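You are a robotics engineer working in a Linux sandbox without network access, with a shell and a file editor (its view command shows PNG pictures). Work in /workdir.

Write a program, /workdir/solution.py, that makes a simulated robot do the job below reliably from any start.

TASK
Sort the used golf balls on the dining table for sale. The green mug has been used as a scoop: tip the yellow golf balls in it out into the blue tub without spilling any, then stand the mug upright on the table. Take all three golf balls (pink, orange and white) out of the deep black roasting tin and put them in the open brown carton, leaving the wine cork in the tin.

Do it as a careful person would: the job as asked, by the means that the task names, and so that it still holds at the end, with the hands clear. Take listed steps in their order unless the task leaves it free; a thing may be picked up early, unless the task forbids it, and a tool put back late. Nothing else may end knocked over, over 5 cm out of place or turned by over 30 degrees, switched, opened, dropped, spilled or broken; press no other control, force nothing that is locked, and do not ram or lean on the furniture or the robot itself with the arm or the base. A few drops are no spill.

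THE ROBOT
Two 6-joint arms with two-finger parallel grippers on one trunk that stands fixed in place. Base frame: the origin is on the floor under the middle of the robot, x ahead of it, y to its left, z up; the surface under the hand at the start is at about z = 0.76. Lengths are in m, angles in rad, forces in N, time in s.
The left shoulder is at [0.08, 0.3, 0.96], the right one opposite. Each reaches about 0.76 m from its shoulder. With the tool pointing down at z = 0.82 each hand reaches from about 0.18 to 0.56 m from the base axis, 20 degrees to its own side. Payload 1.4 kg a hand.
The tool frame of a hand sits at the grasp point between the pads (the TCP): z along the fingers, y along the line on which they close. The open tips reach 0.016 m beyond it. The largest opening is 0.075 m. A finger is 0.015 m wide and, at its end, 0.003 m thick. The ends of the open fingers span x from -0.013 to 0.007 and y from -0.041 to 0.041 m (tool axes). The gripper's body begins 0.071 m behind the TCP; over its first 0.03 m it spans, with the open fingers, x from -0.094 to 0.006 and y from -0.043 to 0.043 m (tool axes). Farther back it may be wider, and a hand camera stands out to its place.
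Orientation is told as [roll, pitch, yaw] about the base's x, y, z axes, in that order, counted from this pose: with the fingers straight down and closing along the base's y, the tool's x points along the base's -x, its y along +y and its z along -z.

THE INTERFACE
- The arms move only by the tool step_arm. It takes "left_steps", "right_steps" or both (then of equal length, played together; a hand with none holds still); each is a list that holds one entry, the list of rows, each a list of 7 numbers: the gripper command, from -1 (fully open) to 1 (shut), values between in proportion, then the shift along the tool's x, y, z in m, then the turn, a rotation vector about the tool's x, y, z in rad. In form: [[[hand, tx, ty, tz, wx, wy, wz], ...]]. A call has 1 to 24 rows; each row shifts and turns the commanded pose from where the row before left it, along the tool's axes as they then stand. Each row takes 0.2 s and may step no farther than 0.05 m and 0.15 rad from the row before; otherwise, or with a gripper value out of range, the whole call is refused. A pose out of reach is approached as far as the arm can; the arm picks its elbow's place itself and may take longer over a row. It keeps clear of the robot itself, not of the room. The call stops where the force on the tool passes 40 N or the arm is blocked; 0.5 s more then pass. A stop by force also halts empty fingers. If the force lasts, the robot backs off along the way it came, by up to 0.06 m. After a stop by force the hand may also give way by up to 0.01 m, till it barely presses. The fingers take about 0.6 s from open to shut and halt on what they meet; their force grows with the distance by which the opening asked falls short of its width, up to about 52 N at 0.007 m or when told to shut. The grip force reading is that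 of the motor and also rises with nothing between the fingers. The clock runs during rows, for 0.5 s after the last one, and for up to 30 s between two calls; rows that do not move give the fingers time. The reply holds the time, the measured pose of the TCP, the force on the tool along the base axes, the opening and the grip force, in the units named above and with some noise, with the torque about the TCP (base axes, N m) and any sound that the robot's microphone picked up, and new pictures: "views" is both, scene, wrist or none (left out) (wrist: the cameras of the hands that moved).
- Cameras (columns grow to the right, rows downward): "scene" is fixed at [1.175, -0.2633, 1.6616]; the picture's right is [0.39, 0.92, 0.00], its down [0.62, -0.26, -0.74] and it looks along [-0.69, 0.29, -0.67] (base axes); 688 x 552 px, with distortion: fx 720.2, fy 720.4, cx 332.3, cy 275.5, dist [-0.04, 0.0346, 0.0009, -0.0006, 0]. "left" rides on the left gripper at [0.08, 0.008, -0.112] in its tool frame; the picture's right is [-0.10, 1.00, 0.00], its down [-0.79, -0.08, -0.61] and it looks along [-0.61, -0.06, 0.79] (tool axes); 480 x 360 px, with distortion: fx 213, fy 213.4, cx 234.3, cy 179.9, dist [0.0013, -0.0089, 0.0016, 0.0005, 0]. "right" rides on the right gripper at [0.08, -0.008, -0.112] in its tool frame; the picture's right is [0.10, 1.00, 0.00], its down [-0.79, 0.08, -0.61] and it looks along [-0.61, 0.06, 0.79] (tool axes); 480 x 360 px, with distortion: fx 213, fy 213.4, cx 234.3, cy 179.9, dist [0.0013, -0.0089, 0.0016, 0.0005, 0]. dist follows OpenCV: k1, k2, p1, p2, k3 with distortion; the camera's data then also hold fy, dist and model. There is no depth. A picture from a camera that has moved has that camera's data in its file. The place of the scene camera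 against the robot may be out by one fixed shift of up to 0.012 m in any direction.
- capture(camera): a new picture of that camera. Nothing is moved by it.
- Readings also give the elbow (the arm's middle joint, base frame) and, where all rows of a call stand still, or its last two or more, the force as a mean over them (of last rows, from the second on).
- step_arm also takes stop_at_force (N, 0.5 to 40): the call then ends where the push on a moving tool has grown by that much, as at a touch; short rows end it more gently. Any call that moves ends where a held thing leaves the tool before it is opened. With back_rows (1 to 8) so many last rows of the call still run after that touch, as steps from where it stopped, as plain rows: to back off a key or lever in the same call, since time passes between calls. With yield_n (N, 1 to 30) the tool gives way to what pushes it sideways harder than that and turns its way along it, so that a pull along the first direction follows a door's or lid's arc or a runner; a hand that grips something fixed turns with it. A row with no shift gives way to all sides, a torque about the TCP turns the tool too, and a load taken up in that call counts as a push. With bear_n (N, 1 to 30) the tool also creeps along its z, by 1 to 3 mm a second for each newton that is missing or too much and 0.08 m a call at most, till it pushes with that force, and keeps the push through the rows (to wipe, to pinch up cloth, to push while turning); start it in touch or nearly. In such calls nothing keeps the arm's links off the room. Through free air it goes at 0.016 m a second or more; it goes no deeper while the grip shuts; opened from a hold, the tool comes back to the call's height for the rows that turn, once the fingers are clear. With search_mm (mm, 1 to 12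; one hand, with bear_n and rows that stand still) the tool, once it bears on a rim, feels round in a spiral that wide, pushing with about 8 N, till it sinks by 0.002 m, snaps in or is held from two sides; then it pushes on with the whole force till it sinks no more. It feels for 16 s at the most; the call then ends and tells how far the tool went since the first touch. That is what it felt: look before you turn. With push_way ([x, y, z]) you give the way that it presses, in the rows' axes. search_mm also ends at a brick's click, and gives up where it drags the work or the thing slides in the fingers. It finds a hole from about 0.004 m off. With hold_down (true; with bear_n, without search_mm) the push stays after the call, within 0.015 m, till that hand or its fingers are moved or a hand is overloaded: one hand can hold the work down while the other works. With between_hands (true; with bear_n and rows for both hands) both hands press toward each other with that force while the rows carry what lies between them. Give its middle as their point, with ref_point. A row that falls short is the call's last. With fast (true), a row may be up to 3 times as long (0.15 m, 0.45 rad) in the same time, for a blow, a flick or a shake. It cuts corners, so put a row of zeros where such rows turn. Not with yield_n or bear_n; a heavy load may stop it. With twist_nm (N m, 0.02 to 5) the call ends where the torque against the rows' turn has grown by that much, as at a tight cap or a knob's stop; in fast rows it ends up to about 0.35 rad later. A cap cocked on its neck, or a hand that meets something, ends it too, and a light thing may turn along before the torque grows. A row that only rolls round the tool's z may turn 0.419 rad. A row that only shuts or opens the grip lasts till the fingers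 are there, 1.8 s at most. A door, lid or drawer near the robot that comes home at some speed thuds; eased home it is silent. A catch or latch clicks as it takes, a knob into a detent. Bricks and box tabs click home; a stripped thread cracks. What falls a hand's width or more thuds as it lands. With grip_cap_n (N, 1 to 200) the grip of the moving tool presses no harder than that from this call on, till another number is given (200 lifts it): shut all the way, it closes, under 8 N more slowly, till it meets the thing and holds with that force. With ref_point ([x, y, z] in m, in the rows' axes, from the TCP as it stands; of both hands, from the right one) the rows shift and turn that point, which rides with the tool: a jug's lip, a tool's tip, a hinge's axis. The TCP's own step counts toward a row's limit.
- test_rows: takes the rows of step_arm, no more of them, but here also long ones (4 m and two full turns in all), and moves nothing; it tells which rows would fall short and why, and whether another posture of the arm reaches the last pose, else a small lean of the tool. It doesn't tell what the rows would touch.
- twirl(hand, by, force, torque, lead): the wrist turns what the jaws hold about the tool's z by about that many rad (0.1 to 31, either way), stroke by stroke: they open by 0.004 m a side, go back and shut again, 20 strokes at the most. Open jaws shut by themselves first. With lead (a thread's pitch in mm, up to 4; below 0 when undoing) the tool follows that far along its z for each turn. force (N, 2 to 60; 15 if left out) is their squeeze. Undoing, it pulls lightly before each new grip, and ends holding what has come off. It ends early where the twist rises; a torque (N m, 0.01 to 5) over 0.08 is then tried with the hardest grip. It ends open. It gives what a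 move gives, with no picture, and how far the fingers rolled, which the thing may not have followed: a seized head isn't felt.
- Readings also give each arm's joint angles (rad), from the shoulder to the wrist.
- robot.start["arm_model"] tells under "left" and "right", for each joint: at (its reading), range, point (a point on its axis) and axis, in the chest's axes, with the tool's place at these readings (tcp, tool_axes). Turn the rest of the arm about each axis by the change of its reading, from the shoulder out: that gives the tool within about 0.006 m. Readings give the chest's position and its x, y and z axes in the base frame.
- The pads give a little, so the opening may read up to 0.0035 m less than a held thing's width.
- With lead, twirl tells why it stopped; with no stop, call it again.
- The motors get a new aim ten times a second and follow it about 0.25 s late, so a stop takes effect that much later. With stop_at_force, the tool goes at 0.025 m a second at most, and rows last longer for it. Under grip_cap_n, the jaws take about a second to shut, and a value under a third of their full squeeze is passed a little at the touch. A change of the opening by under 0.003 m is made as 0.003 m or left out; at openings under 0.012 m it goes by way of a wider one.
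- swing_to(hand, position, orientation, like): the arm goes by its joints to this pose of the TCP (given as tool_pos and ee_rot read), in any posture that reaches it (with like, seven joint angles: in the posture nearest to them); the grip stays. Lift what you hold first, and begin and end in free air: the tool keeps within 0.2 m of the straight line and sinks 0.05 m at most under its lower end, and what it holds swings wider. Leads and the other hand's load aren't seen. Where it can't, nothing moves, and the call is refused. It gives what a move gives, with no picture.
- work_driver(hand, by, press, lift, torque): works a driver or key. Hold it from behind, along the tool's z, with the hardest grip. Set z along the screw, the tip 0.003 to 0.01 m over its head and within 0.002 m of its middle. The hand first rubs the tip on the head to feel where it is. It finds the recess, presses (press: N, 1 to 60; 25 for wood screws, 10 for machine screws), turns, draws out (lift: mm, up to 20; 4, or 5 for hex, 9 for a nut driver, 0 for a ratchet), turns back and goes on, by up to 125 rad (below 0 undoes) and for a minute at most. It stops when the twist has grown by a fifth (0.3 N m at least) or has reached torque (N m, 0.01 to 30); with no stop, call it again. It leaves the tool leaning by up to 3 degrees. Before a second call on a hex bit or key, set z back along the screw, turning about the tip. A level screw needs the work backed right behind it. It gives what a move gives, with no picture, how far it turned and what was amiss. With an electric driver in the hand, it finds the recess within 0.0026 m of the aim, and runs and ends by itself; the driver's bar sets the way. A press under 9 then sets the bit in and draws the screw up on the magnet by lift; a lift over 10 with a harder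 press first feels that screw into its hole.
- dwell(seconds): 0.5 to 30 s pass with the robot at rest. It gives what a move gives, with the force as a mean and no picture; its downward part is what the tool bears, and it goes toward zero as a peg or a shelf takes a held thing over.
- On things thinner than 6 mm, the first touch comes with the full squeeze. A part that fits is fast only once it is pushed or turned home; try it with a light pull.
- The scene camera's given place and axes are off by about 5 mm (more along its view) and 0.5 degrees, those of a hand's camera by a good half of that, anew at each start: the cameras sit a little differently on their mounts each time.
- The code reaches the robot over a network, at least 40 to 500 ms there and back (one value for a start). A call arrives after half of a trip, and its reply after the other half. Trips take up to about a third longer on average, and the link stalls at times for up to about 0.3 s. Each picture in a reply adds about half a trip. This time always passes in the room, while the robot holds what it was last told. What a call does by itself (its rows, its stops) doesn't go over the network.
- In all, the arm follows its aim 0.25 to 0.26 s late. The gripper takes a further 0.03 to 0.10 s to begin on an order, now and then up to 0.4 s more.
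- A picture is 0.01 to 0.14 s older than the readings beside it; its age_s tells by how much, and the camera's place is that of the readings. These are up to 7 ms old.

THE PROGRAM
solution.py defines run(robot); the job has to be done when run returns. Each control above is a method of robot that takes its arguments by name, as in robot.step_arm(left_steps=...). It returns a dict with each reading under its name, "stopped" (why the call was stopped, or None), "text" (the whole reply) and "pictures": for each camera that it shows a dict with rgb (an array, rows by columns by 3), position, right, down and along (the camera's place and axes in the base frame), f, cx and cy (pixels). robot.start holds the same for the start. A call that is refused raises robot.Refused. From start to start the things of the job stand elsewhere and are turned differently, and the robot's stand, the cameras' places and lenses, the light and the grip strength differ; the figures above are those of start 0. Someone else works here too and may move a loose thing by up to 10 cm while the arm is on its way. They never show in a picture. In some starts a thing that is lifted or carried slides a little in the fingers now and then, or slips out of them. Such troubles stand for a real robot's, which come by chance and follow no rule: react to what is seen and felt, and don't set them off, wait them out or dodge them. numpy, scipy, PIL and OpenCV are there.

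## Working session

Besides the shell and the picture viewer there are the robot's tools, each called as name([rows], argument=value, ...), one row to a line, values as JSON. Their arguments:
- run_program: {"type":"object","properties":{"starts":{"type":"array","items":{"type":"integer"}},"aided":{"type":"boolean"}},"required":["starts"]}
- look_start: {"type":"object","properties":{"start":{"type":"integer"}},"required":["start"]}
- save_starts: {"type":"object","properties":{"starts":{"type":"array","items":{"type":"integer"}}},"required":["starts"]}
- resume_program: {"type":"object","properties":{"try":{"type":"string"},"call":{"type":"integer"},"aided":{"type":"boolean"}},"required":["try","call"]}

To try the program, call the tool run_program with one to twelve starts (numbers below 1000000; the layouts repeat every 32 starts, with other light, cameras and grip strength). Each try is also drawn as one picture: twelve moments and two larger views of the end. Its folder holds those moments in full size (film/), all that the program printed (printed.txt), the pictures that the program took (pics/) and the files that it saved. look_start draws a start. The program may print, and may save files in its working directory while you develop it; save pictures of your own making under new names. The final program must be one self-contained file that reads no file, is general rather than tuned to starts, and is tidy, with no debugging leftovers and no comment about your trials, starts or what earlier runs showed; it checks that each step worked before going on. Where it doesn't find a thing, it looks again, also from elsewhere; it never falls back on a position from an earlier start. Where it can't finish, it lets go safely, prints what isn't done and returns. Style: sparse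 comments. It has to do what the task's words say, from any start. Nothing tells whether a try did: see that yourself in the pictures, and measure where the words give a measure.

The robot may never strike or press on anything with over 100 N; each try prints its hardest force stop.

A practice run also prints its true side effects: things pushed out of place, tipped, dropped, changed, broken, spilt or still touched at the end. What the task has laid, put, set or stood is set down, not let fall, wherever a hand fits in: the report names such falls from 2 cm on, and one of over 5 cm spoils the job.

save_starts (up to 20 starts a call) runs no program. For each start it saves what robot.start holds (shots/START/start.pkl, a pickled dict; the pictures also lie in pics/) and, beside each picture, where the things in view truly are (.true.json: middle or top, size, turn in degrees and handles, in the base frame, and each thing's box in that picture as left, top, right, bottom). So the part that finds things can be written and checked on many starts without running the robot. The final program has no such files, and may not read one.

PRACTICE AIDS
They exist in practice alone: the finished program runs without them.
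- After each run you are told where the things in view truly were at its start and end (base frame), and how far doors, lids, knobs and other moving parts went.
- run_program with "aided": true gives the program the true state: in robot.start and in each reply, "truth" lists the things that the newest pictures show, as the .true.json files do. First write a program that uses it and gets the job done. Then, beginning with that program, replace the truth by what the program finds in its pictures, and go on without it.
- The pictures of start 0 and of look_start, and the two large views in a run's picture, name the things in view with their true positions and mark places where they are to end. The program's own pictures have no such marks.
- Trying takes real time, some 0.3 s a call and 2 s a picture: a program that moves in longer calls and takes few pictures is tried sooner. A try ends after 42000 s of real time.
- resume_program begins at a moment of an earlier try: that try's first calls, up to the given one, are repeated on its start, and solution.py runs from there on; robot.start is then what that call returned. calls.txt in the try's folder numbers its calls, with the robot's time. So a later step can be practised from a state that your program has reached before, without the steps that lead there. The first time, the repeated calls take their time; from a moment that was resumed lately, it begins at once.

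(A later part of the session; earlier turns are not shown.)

View /workdir/dev/sheet0.png

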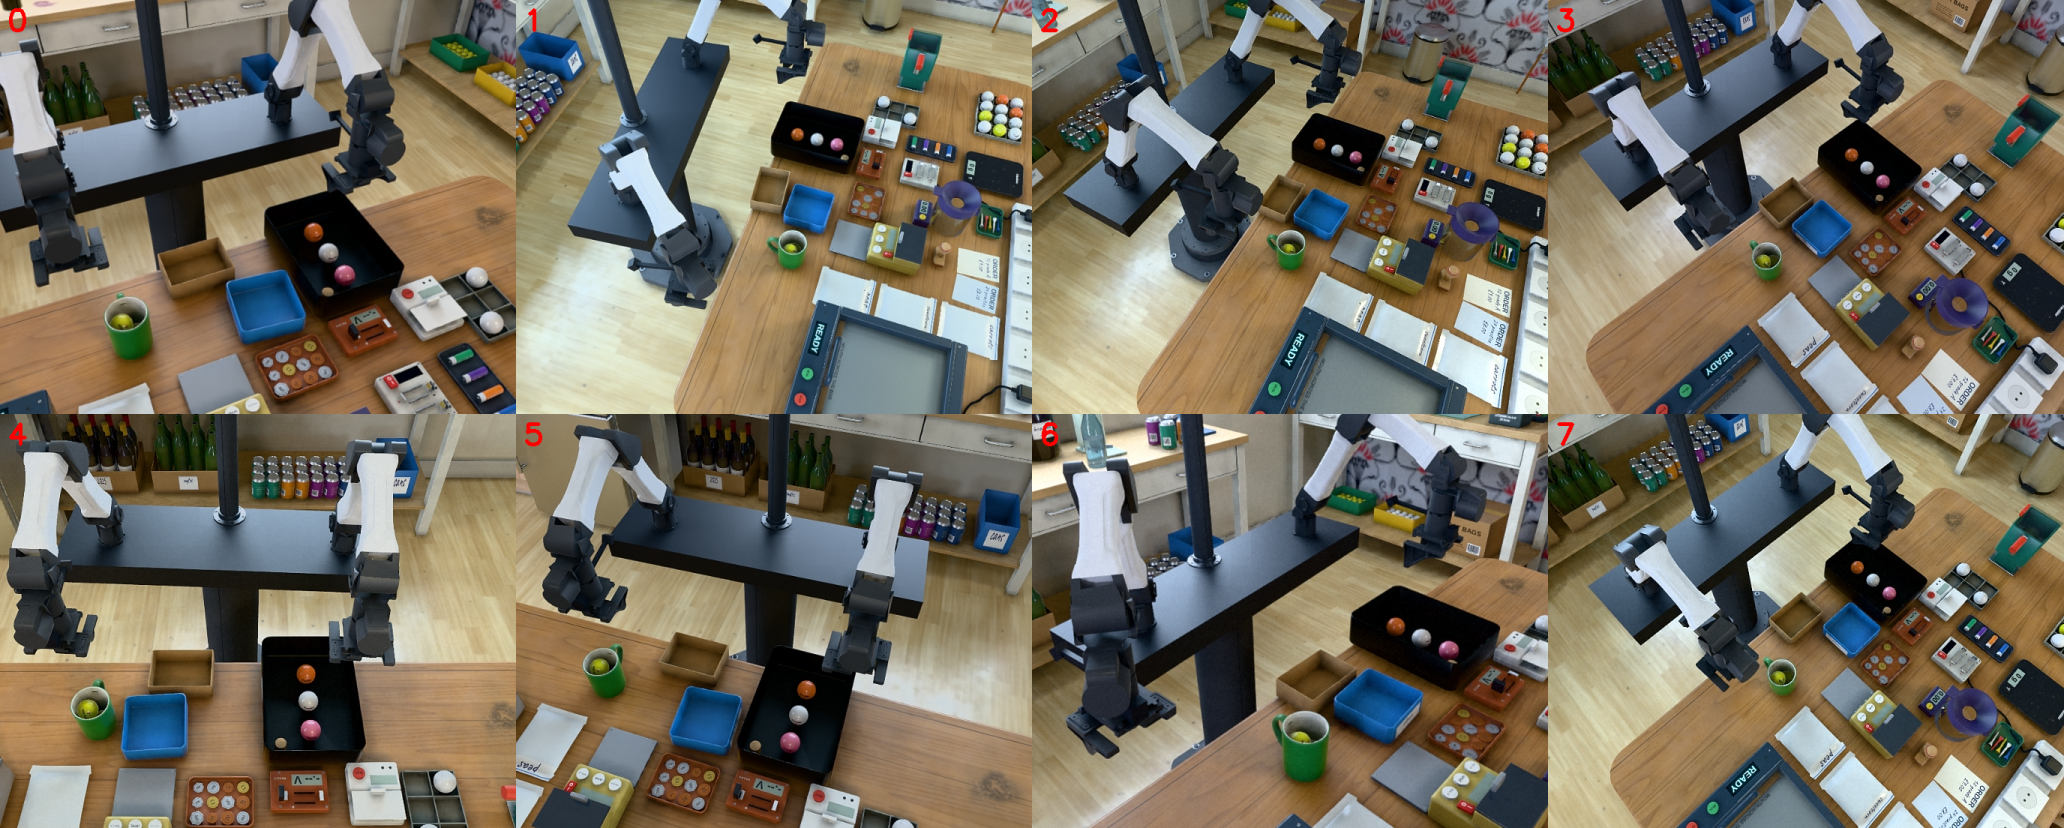

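View /workdir/dev/sheet1.png

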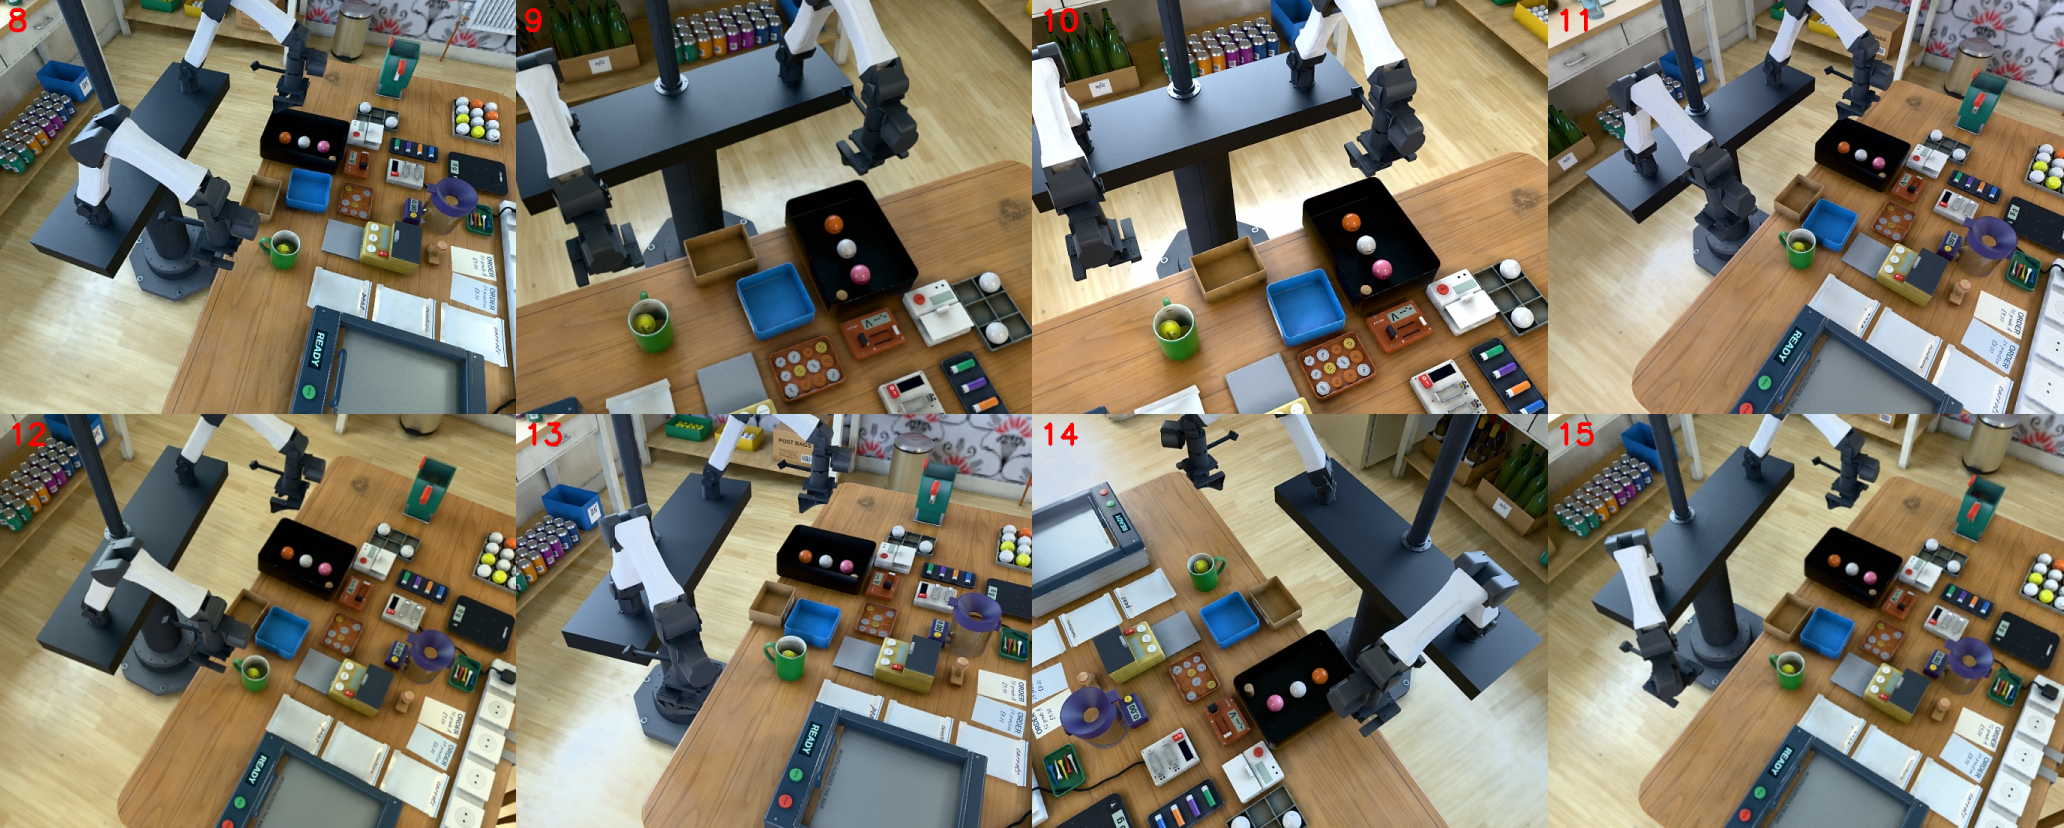

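View /workdir/dev/sheet2.png

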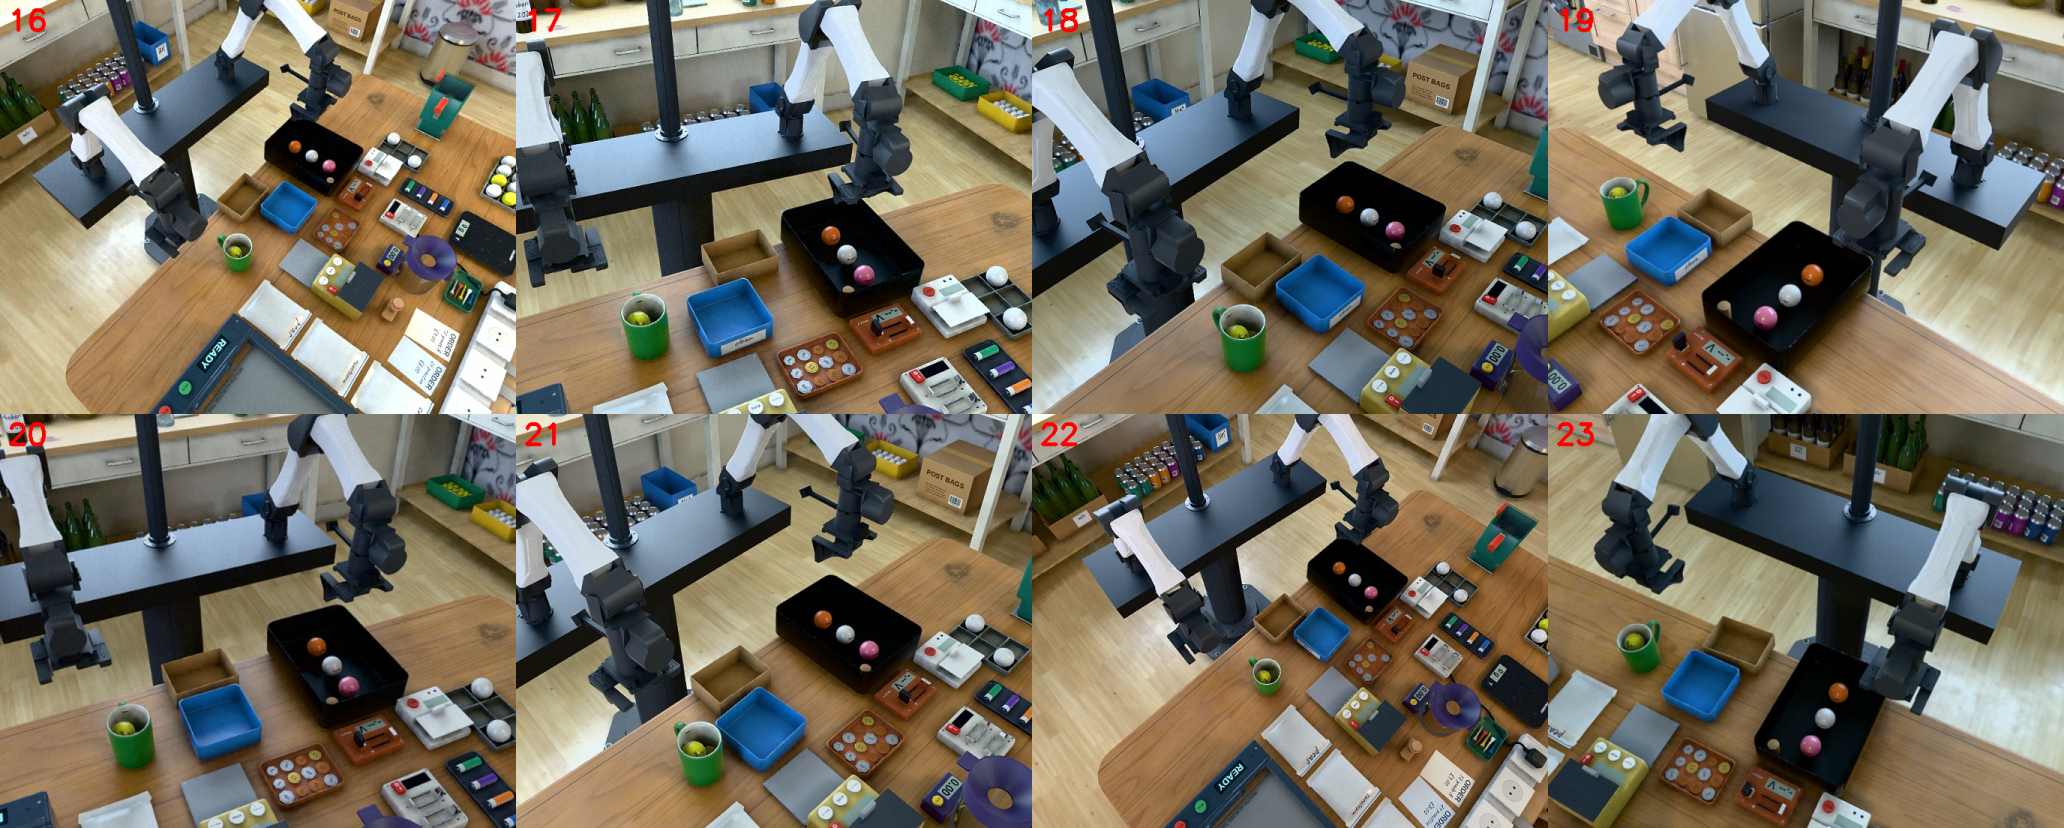

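View /workdir/dev/sheet3.png

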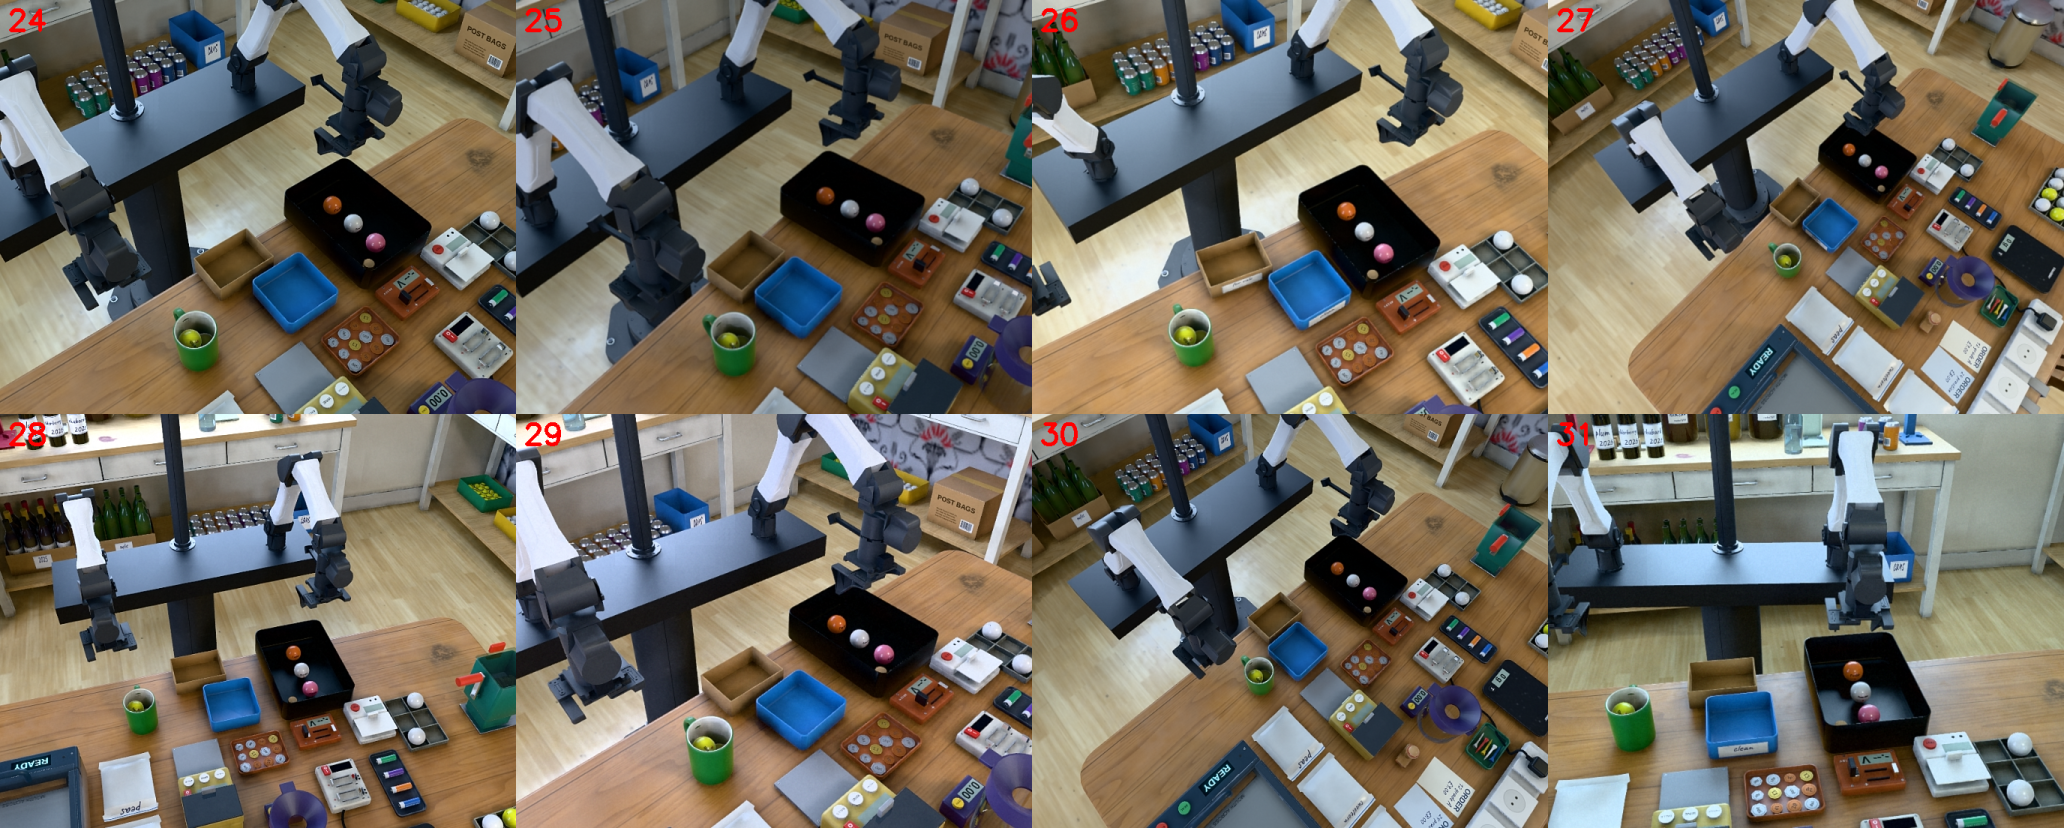

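```bash
cd /workdir; cat > dev/kin.py <<'E'
import numpy as np
from scipy.spatial.transform import Rotation as Rot
DOWN = np.diag([-1.0, 1.0, -1.0])
def rot(v): return Rot.from_rotvec(np.asarray(v,float)).as_matrix()
def rotvec(R): return Rot.from_matrix(R).as_rotvec()
def rpy(r,p,y): return Rot.from_euler('xyz',[r,p,y]).as_matrix()@DOWN
def hand_axes(yaw,lean): return rpy(0,-lean,yaw)
class Kin:
    def __init__(s,start,side):
        m=start['arm_model'][side]; idx=[0,1,3,4,5,6]
        c=np.array(start['chest position']); 
        s.q0=np.array(m['at'])[idx]; s.lo,s.hi=np.array(m['range'])[idx].T
        s.pt=np.array(m['point'])[idx]+c; s.ax=np.array(m['axis'])[idx]; s.ax/=np.linalg.norm(s.ax,axis=1)[:,None]
        s.p0=np.array(m['tcp'])+c; s.R0=Rot.from_matrix(np.array(m['tool_axes']).T).as_matrix()
    def fk(s,q,full=False):
        R=np.eye(3); t=np.zeros(3); P=[];A=[]
        for i in range(6):
            P.append(R@s.pt[i]+t); A.append(R@s.ax[i])
            Ri=rot(s.ax[i]*(q[i]-s.q0[i])); t=t+R@(s.pt[i]-Ri@s.pt[i]); R=R@Ri
        if full: return R@s.p0+t,R@s.R0,np.array(P),np.array(A)
        return R@s.p0+t,R@s.R0
    def ik(s,p,R,q=None):
        q=s.q0.copy() if q is None else q.copy()
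        for it in range(60):
            pp,RR,P,A=s.fk(q,True)
            e=np.r_[p-pp,0.3*rotvec(R@RR.T)]
            if np.linalg.norm(e)<2e-4: return q
            J=np.vstack([np.cross(A,pp-P).T,0.3*A.T])
            d=np.linalg.solve(J.T@J+1e-4*np.eye(6),J.T@e)
            d*=min(1,0.4/np.abs(d).max())
            q=np.clip(q+d,s.lo,s.hi)
        return None
E
cat > solution.py <<'E'
import numpy as np, pickle
from scipy.spatial.transform import Rotation as Rot
DOWN = np.diag([-1.0, 1.0, -1.0])
def rot(v): return Rot.from_rotvec(np.asarray(v,float)).as_matrix()
def rotvec(R): return Rot.from_matrix(R).as_rotvec()
def rpy(r,p,y): return Rot.from_euler('xyz',[r,p,y]).as_matrix()@DOWN
def hand_axes(yaw,lean): return rpy(0,-lean,yaw)
LOG=[]
class Arm:
    def __init__(s,robot,side):
        s.r=robot; s.side=side; s.read(robot.start); s.cp,s.cR=s.p.copy(),s.R.copy(); s.g=-1
    def read(s,o):
        s.o=o; s.p=np.array(o[s.side+'_tool_pos']); s.R=rpy(*o[s.side+'_ee_rot'])
    def go(s,p,R,g=None,hold=2,**kw):
        p=np.array(p,float)
        if g is not None: s.g=g
        w=rotvec(s.cR.T@R); n=int(max(1,np.ceil(np.linalg.norm(p-s.cp)/0.03),np.ceil(np.linalg.norm(w)/0.12)))
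        rows=[]; d=(p-s.cp)/n; Rc=s.cR
        for i in range(n):
            rows.append([s.g,*(Rc.T@d),*(w/n)]); Rc=Rc@rot(w/n)
        rows+=[[s.g,0,0,0,0,0,0]]*hold
        o=s.r.step_arm(**{s.side+'_steps':[[list(map(float,r)) for r in rows]]},**kw)
        s.cp,s.cR=p,R; s.read(o); LOG.append(o)
        print(s.side,'t',o['clock'],'err',np.round((s.p-p)*1e3,1),np.round(np.degrees(rotvec(s.R@R.T)),2),'F',o[s.side+'_force'],o['stopped'],o[s.side+'_grip_width'],o[s.side+'_grip_force'])
        return o
def run(robot):
    L=Arm(robot,'left'); R=Arm(robot,'right'); LOG.append(robot.start)
    for i in range(3): R.go(R.cp,R.cR)
    o=R.go([0.40,-0.24,0.92],hand_axes(0.15,0.3),views='wrist')
    print(o['text']); print(o.keys())
    for i in range(2): R.go(R.cp,R.cR)
    R.go([0.42,-0.235,0.90],hand_axes(0.0,0.6),views='wrist')
    R.go([0.42,-0.235,0.87],hand_axes(0.0,0.78),views='wrist')
    R.go([0.52,-0.235,0.95],hand_axes(0.0,0.2),views='wrist')
    R.go([0.42,-0.13,0.95],hand_axes(0.0,0.3),views='wrist')
    R.go([0.42,-0.13,1.0],hand_axes(0.0,0.0),views='wrist')
    L.go([0.42,0.22,0.95],hand_axes(0,0.2),views='wrist')
    L.go([0.42,0.2,1.05],hand_axes(-0.7,0.3),views='wrist')
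    L.go([0.40,0.12,1.06],hand_axes(-1.35,0.7),views='both')
    R.go(R.cp,R.cR,g=1,hold=4,views='wrist')
    LOG.append(robot.capture(camera='left'))
    print(LOG[-1].keys())
    print(robot.test_rows(right_steps=[[[1,-0.5,0,0,0,0,0]]]))
    pickle.dump(LOG,open('log.pkl','wb'))
E
```

```text
(no output)
```

run_program(starts=[0], aided=true)

```text
start 0: the program ran to its end; ended at 27 s after 17 calls; force stops 0; side effects: none; picture: runs/003_start0/film.png
truly, at the start (base frame, m): mug middle [0.522, -0.235, 0.807], turned 180.0 degrees; clean-ball tub middle [0.572, 0.028, 0.782], turned 173.0 degrees; muddy golf ball middle [0.543, -0.222, 0.788], turned -77.0 degrees; golf ball middle [0.537, -0.248, 0.822], turned 21.0 degrees; dining table top [0.496, 0.015, 0.76], turned -90.0 degrees; muddy golf ball middle [0.426, 0.215, 0.785], turned -90.0 degrees; sale carton middle [0.421, -0.065, 0.782], turned -90.0 degrees; muddy golf ball middle [0.566, 0.215, 0.785], turned -90.0 degrees; muddy golf ball middle [0.496, 0.215, 0.785], turned -90.0 degrees; roasting tin middle [0.493, 0.215, 0.797], turned -90.0 degrees; wine cork middle [0.606, 0.15, 0.786], turned -90.0 degrees; monoxide detector test button middle [0.666, 0.301, 0.797], slid to -0.0 (shut 0.0, open 0.003); monoxide detector middle [0.699, 0.33, 0.777], turned -90.0 degrees; battery tester middle [0.691, 0.184, 0.777], turned -90.0 degrees; food pouch middle [0.715, -0.295, 0.767]; monoxide detector battery flap middle [0.726, 0.33, 0.798], turned to -0.0 degrees (shut 0.0, open 120.0)
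truly, at the end (base frame, m): mug middle [0.522, -0.235, 0.807], turned 180.0 degrees; clean-ball tub middle [0.572, 0.028, 0.782], turned 173.0 degrees; muddy golf ball middle [0.543, -0.222, 0.788], turned -77.0 degrees; golf ball middle [0.537, -0.248, 0.822], turned 21.0 degrees; dining table top [0.496, 0.015, 0.76], turned -90.0 degrees; muddy golf ball middle [0.426, 0.215, 0.785], turned -90.0 degrees; sale carton middle [0.421, -0.065, 0.782], turned -90.0 degrees; muddy golf ball middle [0.566, 0.215, 0.785], turned -90.0 degrees; muddy golf ball middle [0.496, 0.215, 0.785], turned -90.0 degrees; roasting tin middle [0.493, 0.215, 0.797], turned -90.0 degrees; wine cork middle [0.606, 0.15, 0.786], turned -90.0 degrees; twenty pence coin middle [0.681, -0.014, 0.765], turned 134.0 degrees; ten pence coin middle [0.681, 0.015, 0.765], turned 152.0 degrees; twenty pence coin middle [0.711, -0.014, 0.765], turned 134.0 degrees; one penny coin middle [0.681, 0.045, 0.765], turned 92.0 degrees; label printer wine button middle [0.771, -0.12, 0.812], slid to -0.0 (shut 0.0, open 0.003)
truly, parts that move: monoxide detector test button slides from 0 (shut) to 3 (open) mm: -0 at the start, -0 to -0 on the way, -0 at the end; monoxide detector battery flap turns from 0 (shut) to 120 (open) degrees: -0 at the start, -0 to -0 on the way, -0 at the end; label printer balls button slides from 0 (shut) to 3 (open) mm: -0 at the start, -0 to -0 on the way, -0 at the end; label printer wine button slides from 0 (shut) to 3 (open) mm: -0 at the start, -0 to -0 on the way, -0 at the end; battery tester contact slider slides from 0 (shut) to 10 (open) mm: 0 at the start, 0 to 0 on the way, 0 at the end
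 4 at its end (1 is at the shoulder); short by 0.497 m and 0.0 rad; no clear posture reaches the last pose from here)', 'truth': [{'name': 'mug', 'centre': [0.522, -0.235, 0.807], 'size': [0.116, 0.078, 0.095], 'yaw': 180.0, 'tilt': 0, 'foot_top_z': [0.76, 0.855], 'handles': [[0.469, -0.235, 0.815]]}, {'name': 'clean-ball tub', 'centre': [0.572, 0.028, 0.782], 'size': [0.13, 0.13, 0.045], 'yaw': 173.0, 'tilt': 0, 'foot_top_z': [0.76, 0.805]}, {'name': 'muddy golf ball', 'centre': [0.543, -0.222, 0.788], 'size': [0.043, 0.043, 0.043], 'yaw': -77.0, 'tilt': 36, 'foot_top_z': [0.756, 0.821]}, {'name': 'golf ball', 'centre': [0.537, -0.248, 0.822], 'size': [0.043, 0.043, 0.043], 'yaw': 21.0, 'tilt': 96, 'foot_top_z': [0.79, 0.854]}, {'name': 'dining table', 'top': [0.496, 0.015, 0.76], 'size': [1.1, 0.23], 'yaw': -90.0}, {'name': 'muddy golf ball', 'centre': [0.426, 0.215, 0.785], 'size': [0.043, 0.043, 0.043], 'yaw': -90.0, 'tilt': 0, 'foot_top_z': [0.764, 0.807]}, {'name': 'sale carton', 'centre': [0.421, -0.065, 0.782], 'size': [0.14, 0.1, 0.045], 'yaw': -90.0, 'tilt': 0, 'foot_top_z': [0.76, 0.805]}, {'name': 'muddy golf ball', 'centre': [0.566, 0.215, 0.785], 'size': [0.043, 0.043, 0.043], 'yaw': -90.0, 'tilt': 0, 'foot_top_z': [0.764, 0.807]}, {'name': 'muddy golf ball', 'centre': [0.496, 0.215, 0.785], 'size': [0.043, 0.043, 0.043], 'yaw': -90.0, 'tilt': 0, 'foot_top_z': [0.764, 0.807]}, {'name': 'roasting tin', 'centre': [0.493, 0.215, 0.797], 'size': [0.2, 0.286, 0.075], 'yaw': -90.0, 'tilt': 0, 'foot_top_z': [0.76, 0.835]}, {'name': 'wine cork', 'centre': [0.606, 0.15, 0.786], 'size': [0.024, 0.024, 0.044], 'yaw': -90.0, 'tilt': 0, 'foot_top_z': [0.764, 0.808]}, {'name': 'twenty pence coin', 'centre': [0.681, -0.014, 0.765], 'size': [0.021, 0.021, 0.002], 'yaw': 134.0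, 'tilt': 0, 'foot_top_z': [0.764, 0.766]}, {'name': 'ten pence coin', 'centre': [0.681, 0.015, 0.765], 'size': [0.024, 0.024, 0.002], 'yaw': 152.0, 'tilt': 0, 'foot_top_z': [0.764, 0.766]}, {'name': 'twenty pence coin', 'centre': [0.711, -0.014, 0.765], 'size': [0.021, 0.021, 0.002], 'yaw': 134.0, 'tilt': 0, 'foot_top_z': [0.764, 0.766]}, {'name': 'one penny coin', 'centre': [0.681, 0.045, 0.765], 'size': [0.02, 0.02, 0.002], 'yaw': 92.0, 'tilt': 0, 'foot_top_z': [0.764, 0.766]}, {'name': 'label printer wine button', 'centre': [0.771, -0.12, 0.812], 'handles': [[0.771, -0.12, 0.815]], 'moves': 'slides', 'axis': [0.0, 0.0, -1.0], 'now': -0.0, 'shut_open': [0.0, 0.003]}], 'pictures': {}}
```

```bash
cd /workdir; ls runs/003_start0 runs/003_start0/pics | head -70 | tr '\n' ' '; cut -c1-600 runs/003_start0/printed.txt; cat > dev/mont.py <<'E'
import sys,cv2,numpy as np
def mont(ims,out,cols=4,w=480,labels=None):
    h=int(w*0.75); T=[]
    for i,im in enumerate(ims):
        if isinstance(im,str): lab=im.split('/')[-1][:-4]; im=cv2.imread(im)
        else: lab=labels[i] if labels else str(i)
        s=min(w/im.shape[1],h/im.shape[0]); im=cv2.resize(im,None,fx=s,fy=s,interpolation=cv2.INTER_AREA if s<1 else cv2.INTER_CUBIC)
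        c=np.zeros((h,w,3),np.uint8); c[:im.shape[0],:im.shape[1]]=im[:h,:w]
        cv2.putText(c,lab,(4,16),0,0.55,(0,0,255),2); T.append(c)
    while len(T)%cols: T.append(np.zeros((h,w,3),np.uint8))
    cv2.imwrite(out,np.vstack([np.hstack(T[i:i+cols]) for i in range(0,len(T),cols)]))
if __name__=='__main__':
    mont(sys.argv[3:],'/workdir/dev/m.png',int(sys.argv[1]),int(sys.argv[2]))
E
python3 dev/mont.py 4 480 $(ls runs/003_start0/pics/*.png | grep -v 000_)
```

```text
runs/003_start0: calls.txt film film.png log.pkl pics printed.txt solution.py  runs/003_start0/pics: 000_left.json 000_left.png 000_right.json 000_right.png 000_scene.json 000_scene.png 004_right.json 004_right.png 008_right.json 008_right.png 009_right.json 009_right.png 011_right.json 011_right.png 012_right.json 012_right.png 013_right.json 013_right.png 015_left.json 015_left.png 016_left.json 016_left.png 017_left.json 017_left.png 017_scene.json 017_scene.png 018_right.json 018_right.png 019_left.json 019_left.png right t 1.2 err [ 0.1 -0.2  0. ] [0. 0. 0.] F [0.2, -0.6, -0.6] None 0.075 0.0
right t 2.5 err [ 0.1 -0.2  0. ] [0. 0. 0.] F [0.2, 0.2, -0.1] None 0.075 0.1
right t 3.8 err [ 0.1 -0.2  0. ] [0. 0. 0.] F [-0.3, 0.0, -0.3] None 0.075 0.1
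right t 5.5 err [ 1.4  1.9 -2. ] [0.04 0.82 0.16] F [3.6, 0.4, 0.3] None 0.075 0.0
clock: 5.5
left_tool_pos: [0.3967, 0.3016, 0.8847]
left_ee_rot: [-0.005, 0.0, 0.004]
left_force: [0.2, 0.4, -0.5]
left_mean force: [0.01, 0.12, 0.23]
left_ft_torque: [-0.02, -0.01, -0.04]
left_grip_width: 0.075
left_grip_force: 0.1
left_joint angles: [-0.007, 0.466, 0.0, 1.63, 1.047, 1.566, -0.003]
left_elbow: [0.1991, 0.3011, 1.196]
right_tool_pos: [0.4014, -0.2381, 0.918]
right_ee_rot: [0.003, -0.286, 0.152]
right_force: [3.6, 0.4, 0.3]
right_mean force: [5.06, 0.74, 1.41]
right_ft_torque: [0.02, 0.03, 0.03]
right_grip_width: 0.075
right_grip_force: 0.0
right_joint angles: [0.178, 0.211, 0.0, 1.827, 0.815, 1.574, 0.026]
right_elbow: [0.1339, -0.287, 1.2179]
right joints allow a turn about the tool's z of: [2.094, -2.094]
chest position: [-0.0001, -0.0001, 0.96]
chest axes: [[1.0, 0.0, 0.0], [0.0, 1.0, 0.0], [0.0, 0.0, 1.0]]
dict_keys(['stopped', 'text', 'clock', 'left_tool_pos', 'left_ee_rot', 'left_force', 'left_mean force', 'left_ft_torque', 'left_grip_width', 'left_grip_force', 'left_joint angles', 'left_elbow', 'right_tool_pos', 'right_ee_rot', 'right_force', 'right_mean force', 'right_ft_torque', 'right_grip_width', 'right_grip_force', 'right_joint angles', 'right_elbow', "right joints allow a turn about the tool's z of", 'chest position', 'chest axes', 'truth', 'pictures'])
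right t 6.9 err [ 1.4  1.9 -2. ] [0.04 0.82 0.16] F [4.2, 0.6, 0.9] None 0.075 0.0
right t 8.2 err [ 1.4  1.9 -2. ] [0.04 0.82 0.16] F [4.5, 0.4, 0.3] None 0.075 0.0
right t 9.8 err [ 0.9  1.2 -1.5] [-0.    0.57  0.17] F [3.9, 1.0, 0.8] None 0.075 0.1
right t 11.4 err [ 1.7  0.7 -2.5] [ 0.41  0.51 -0.11] F [4.5, 0.4, 0.2] None 0.075 0.2
right t 13.6 err [-1.2  2.7 -0.5] [-0.   -0.23 -0.29] F [-9.2, -0.5, -4.5] None 0.075 0.1
right t 15.8 err [-0.5  1.9 -1.4] [-0.22  0.86  0.22] F [4.4, 1.6, 1.3] None 0.075 0.1
right t 17.2 err [-1.7  1.7 -7.9] [ 0.16 -3.72 -0.22] F [-10.5, -3.7, -5.0] None 0.075 0.1
left t 19.1 err [-1.1  0.1 -8.6] [-0.28  1.15 -0.17] F [-0.2, -0.3, -2.1] None 0.075 0.1
left t 21.5 err [-0.8  3.6 -2.1] [0.27 0.15 0.55] F [-4.0, 0.9, -3.8] None 0.075 0.1
left t 24.1 err [ 0.2  1.9 -3. ] [0.42 0.73 0.52] F [2.9, 0.3, 0.9] None 0.075 0.1
right t 26.4 err [-1.5  2.1 -7.8] [ 0.22 -3.9  -0.16] F [-3.2, -1.2, -2.3] None 0.0 39.7
dict_keys(['stopped', 'text', 'taken', 'truth', 'pictures'])
{'stopped': None, 'text': 'right hand would fall short: row 1 (row 1: joint 4 at its end (1 is at the shoulder); short by 0.497 m and 0.0 rad; no clear posture reaches the last pose from here)', 'right hand would fall short': 'row 1 (row 1: joint 4 at its end (1 is at the shoulder); short by 0.497 m and 0.0 rad; no clear posture reaches the last pose from here)', 'truth': [{'name': 'mug', 'centre': [0.522, -0.235, 0.807], 'size': [0.116, 0.078, 0.095], 'yaw': 180.0, 'tilt': 0, 'foot_top_z': [0.76, 0.855], 'handles': [[0.469, -0.235, 0.815]]}, {'name': 'clean-ball tub', 'centre': [0.572, 0.028,
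```

View /workdir/dev/m.png

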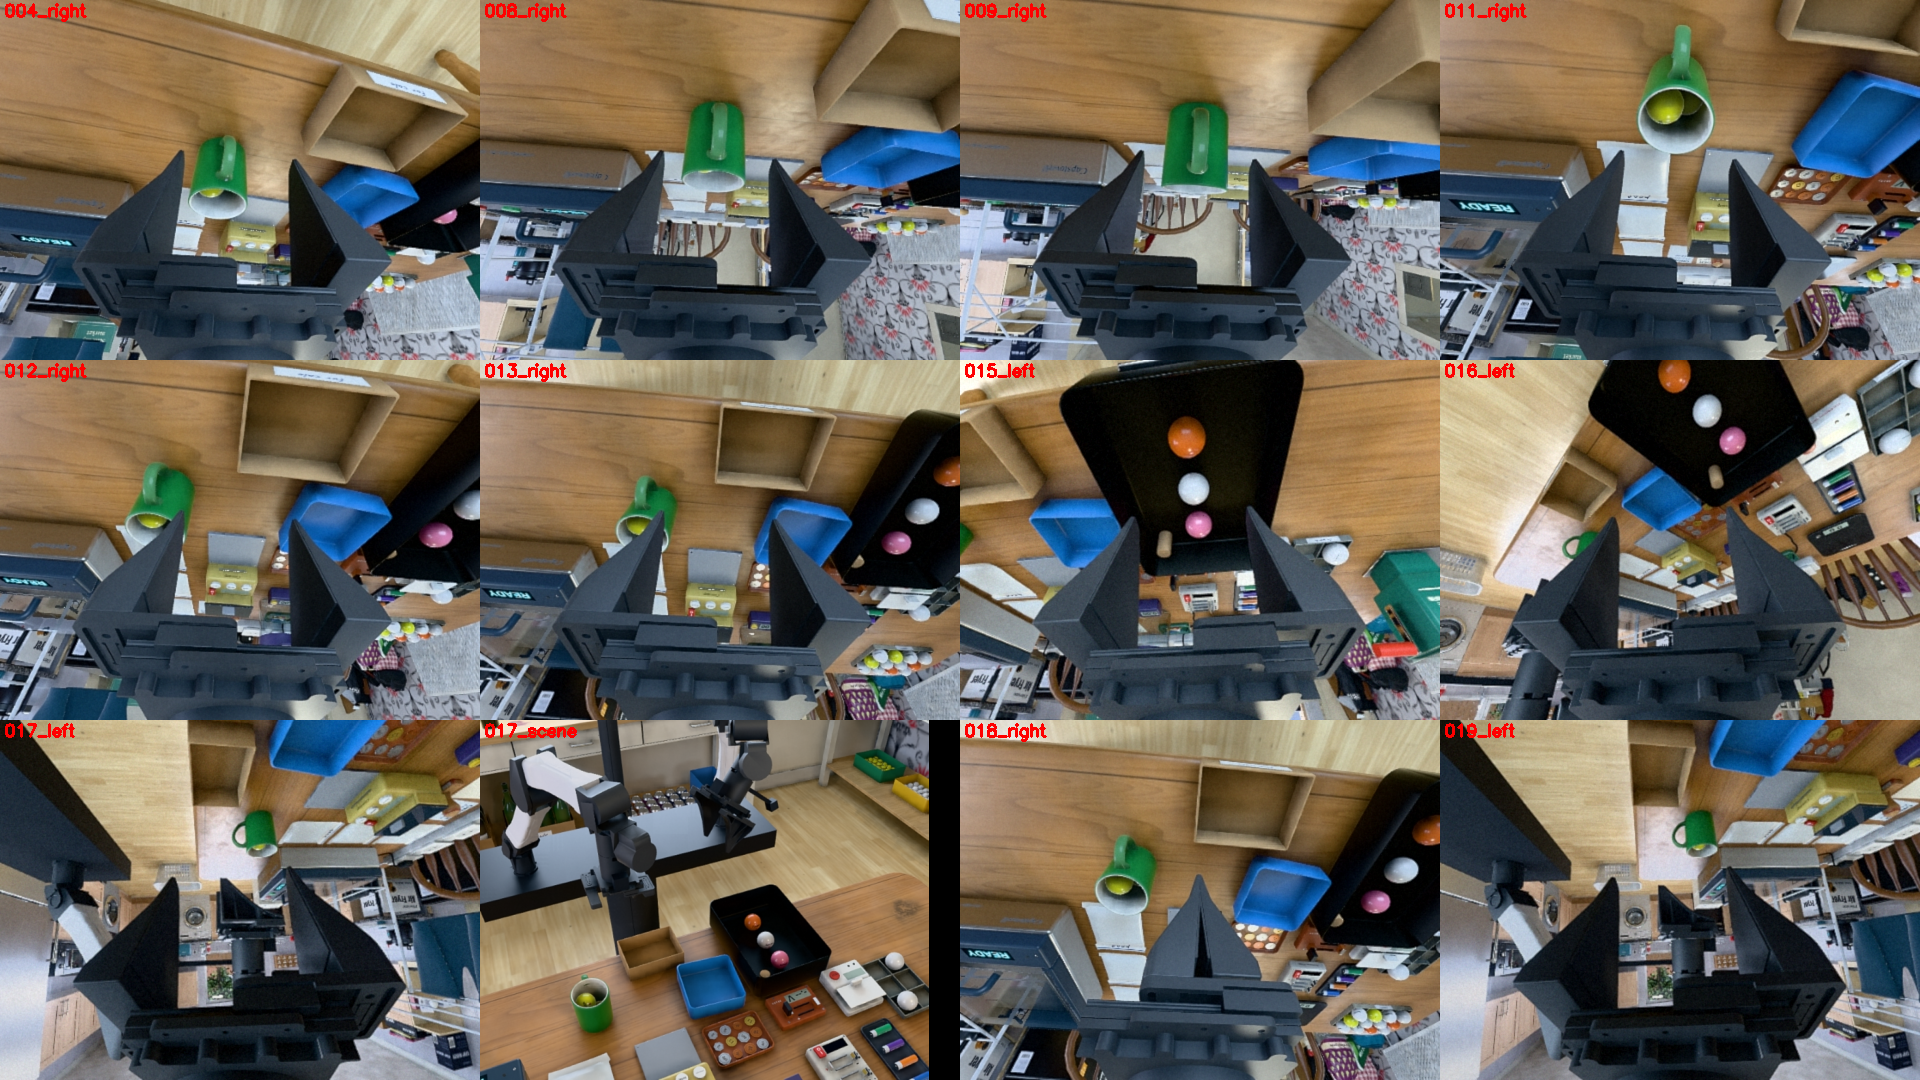

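```bash
cd /workdir; python3 - <<'E'
import cv2,sys
sys.path.insert(0,'dev')
from mont import mont
P='runs/003_start0/pics/'
a=cv2.imread(P+'017_scene.png')[0:220,300:500]
b=cv2.imread(P+'017_left.png')[70:270,190:330]
c=cv2.imread(P+'017_left.png')[80:145,220:300]
d=cv2.imread(P+'009_right.png')[90:210,170:310]
e=cv2.imread(P+'011_right.png')[10:170,160:320]
import pickle
f=pickle.load(open('shots/13/start.pkl','rb'))['pictures']['scene']['rgb'][20:150,330:480,::-1]
g=lambda x:(255*(x/255.)**0.55).astype('uint8')
mont([g(a),g(b),c,d,e,g(f)],'dev/m.png',3,600)
E
```

```text
(no output)
```

View /workdir/dev/m.png

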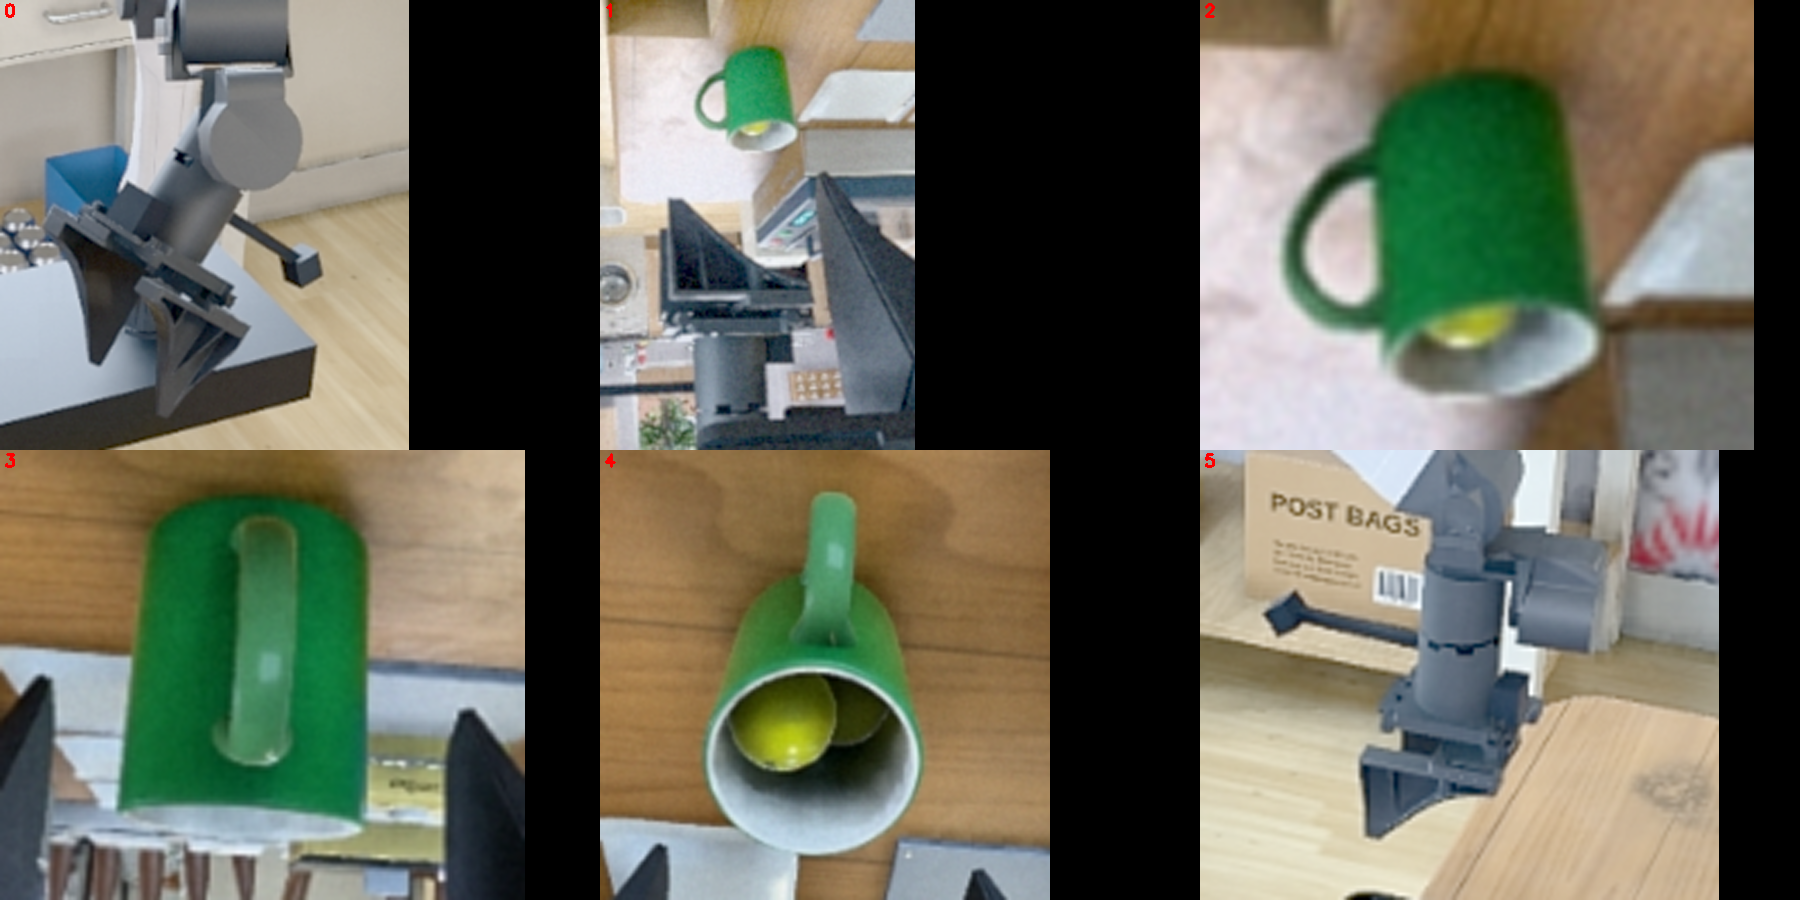

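```bash
cd /workdir; cat > dev/util.py <<'E'
import numpy as np, cv2, pickle, json, sys
sys.path.insert(0,'/workdir/dev')
from kin import *
from mont import mont
def K(p): return np.array([[p['f'],0,p['cx']],[0,p.get('fy',p['f']),p['cy']],[0,0,1]])
def proj(p,X):
    Rc=np.array([p['right'],p['down'],p['along']]); Y=(np.atleast_2d(X)-p['position'])@Rc.T
    uv,_=cv2.projectPoints(Y.astype(float),np.zeros(3),np.zeros(3),K(p),np.array(p['dist'],float))
    uv=uv.reshape(-1,2); uv[(Y[:,2]<0.01)|(np.hypot(Y[:,0],Y[:,1])>1.6*Y[:,2])]=np.nan
    return uv
def draw(im,uv,col,s=1):
    for u in uv:
        if np.isfinite(u).all(): cv2.circle(im,(int(round((u[0]+.5)*s-.5)),int(round((u[1]+.5)*s-.5))),1,col,-1)
def rect(c,a,b,yaw,z):
    t=np.linspace(-1,1,30); P=np.vstack([np.c_[t*a,t*0+b],np.c_[t*a,t*0-b],np.c_[t*0+a,t*b],np.c_[t*0-a,t*b]])/2
    R=rot([0,0,yaw])[:2,:2]; return np.c_[P@R.T+np.array(c[:2]),np.full(len(P),z)]
def truth_pts(things,p):
    out=[]; t=np.linspace(0,6.283,50)
    for o in things:
        n=o['name']
        if n=='mug':
            y=np.radians(o['yaw']); c=np.array(o['centre'])-0.019*np.array([np.cos(y),np.sin(y),0])
            for z in (0.76,0.855): out.append(np.c_[c[0]+.039*np.cos(t),c[1]+.039*np.sin(t),t*0+z])
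            out.append(np.array(o['handles']))
        elif n in('clean-ball tub','sale carton','roasting tin'):
            out.append(rect(o['centre'],o['size'][0],o['size'][1],np.radians(o['yaw']),o['foot_top_z'][1]))
        elif 'golf ball' in n:
            c=np.array(o['centre']); d=c-p['position']; d/=np.linalg.norm(d); a=np.cross(d,[0,1,0.1]); a/=np.linalg.norm(a); b=np.cross(d,a)
            out.append(c+0.02135*(np.cos(t)[:,None]*a+np.sin(t)[:,None]*b))
    return np.vstack(out)
def start(i): return pickle.load(open(f'/workdir/shots/{i}/start.pkl','rb'))
def true(i): return json.load(open(f'/workdir/shots/{i}/pics/000_scene.true.json'))['things']
E
python3 - <<'E'
import sys; sys.path.insert(0,'dev')
from util import *
L=pickle.load(open('runs/003_start0/log.pkl','rb'))
ims=[]
T=true(0)
for o in L:
    for k,p in o.get('pictures',{}).items():
        im=np.ascontiguousarray(p['rgb'][:,:,::-1]); draw(im,proj(p,truth_pts(T,p)),(255,0,255)); ims.append(im)
mont([ims[i] for i in (0,3,5,6,8,9)],'dev/m.png',3,640)
E
```

```text
(no output)
```

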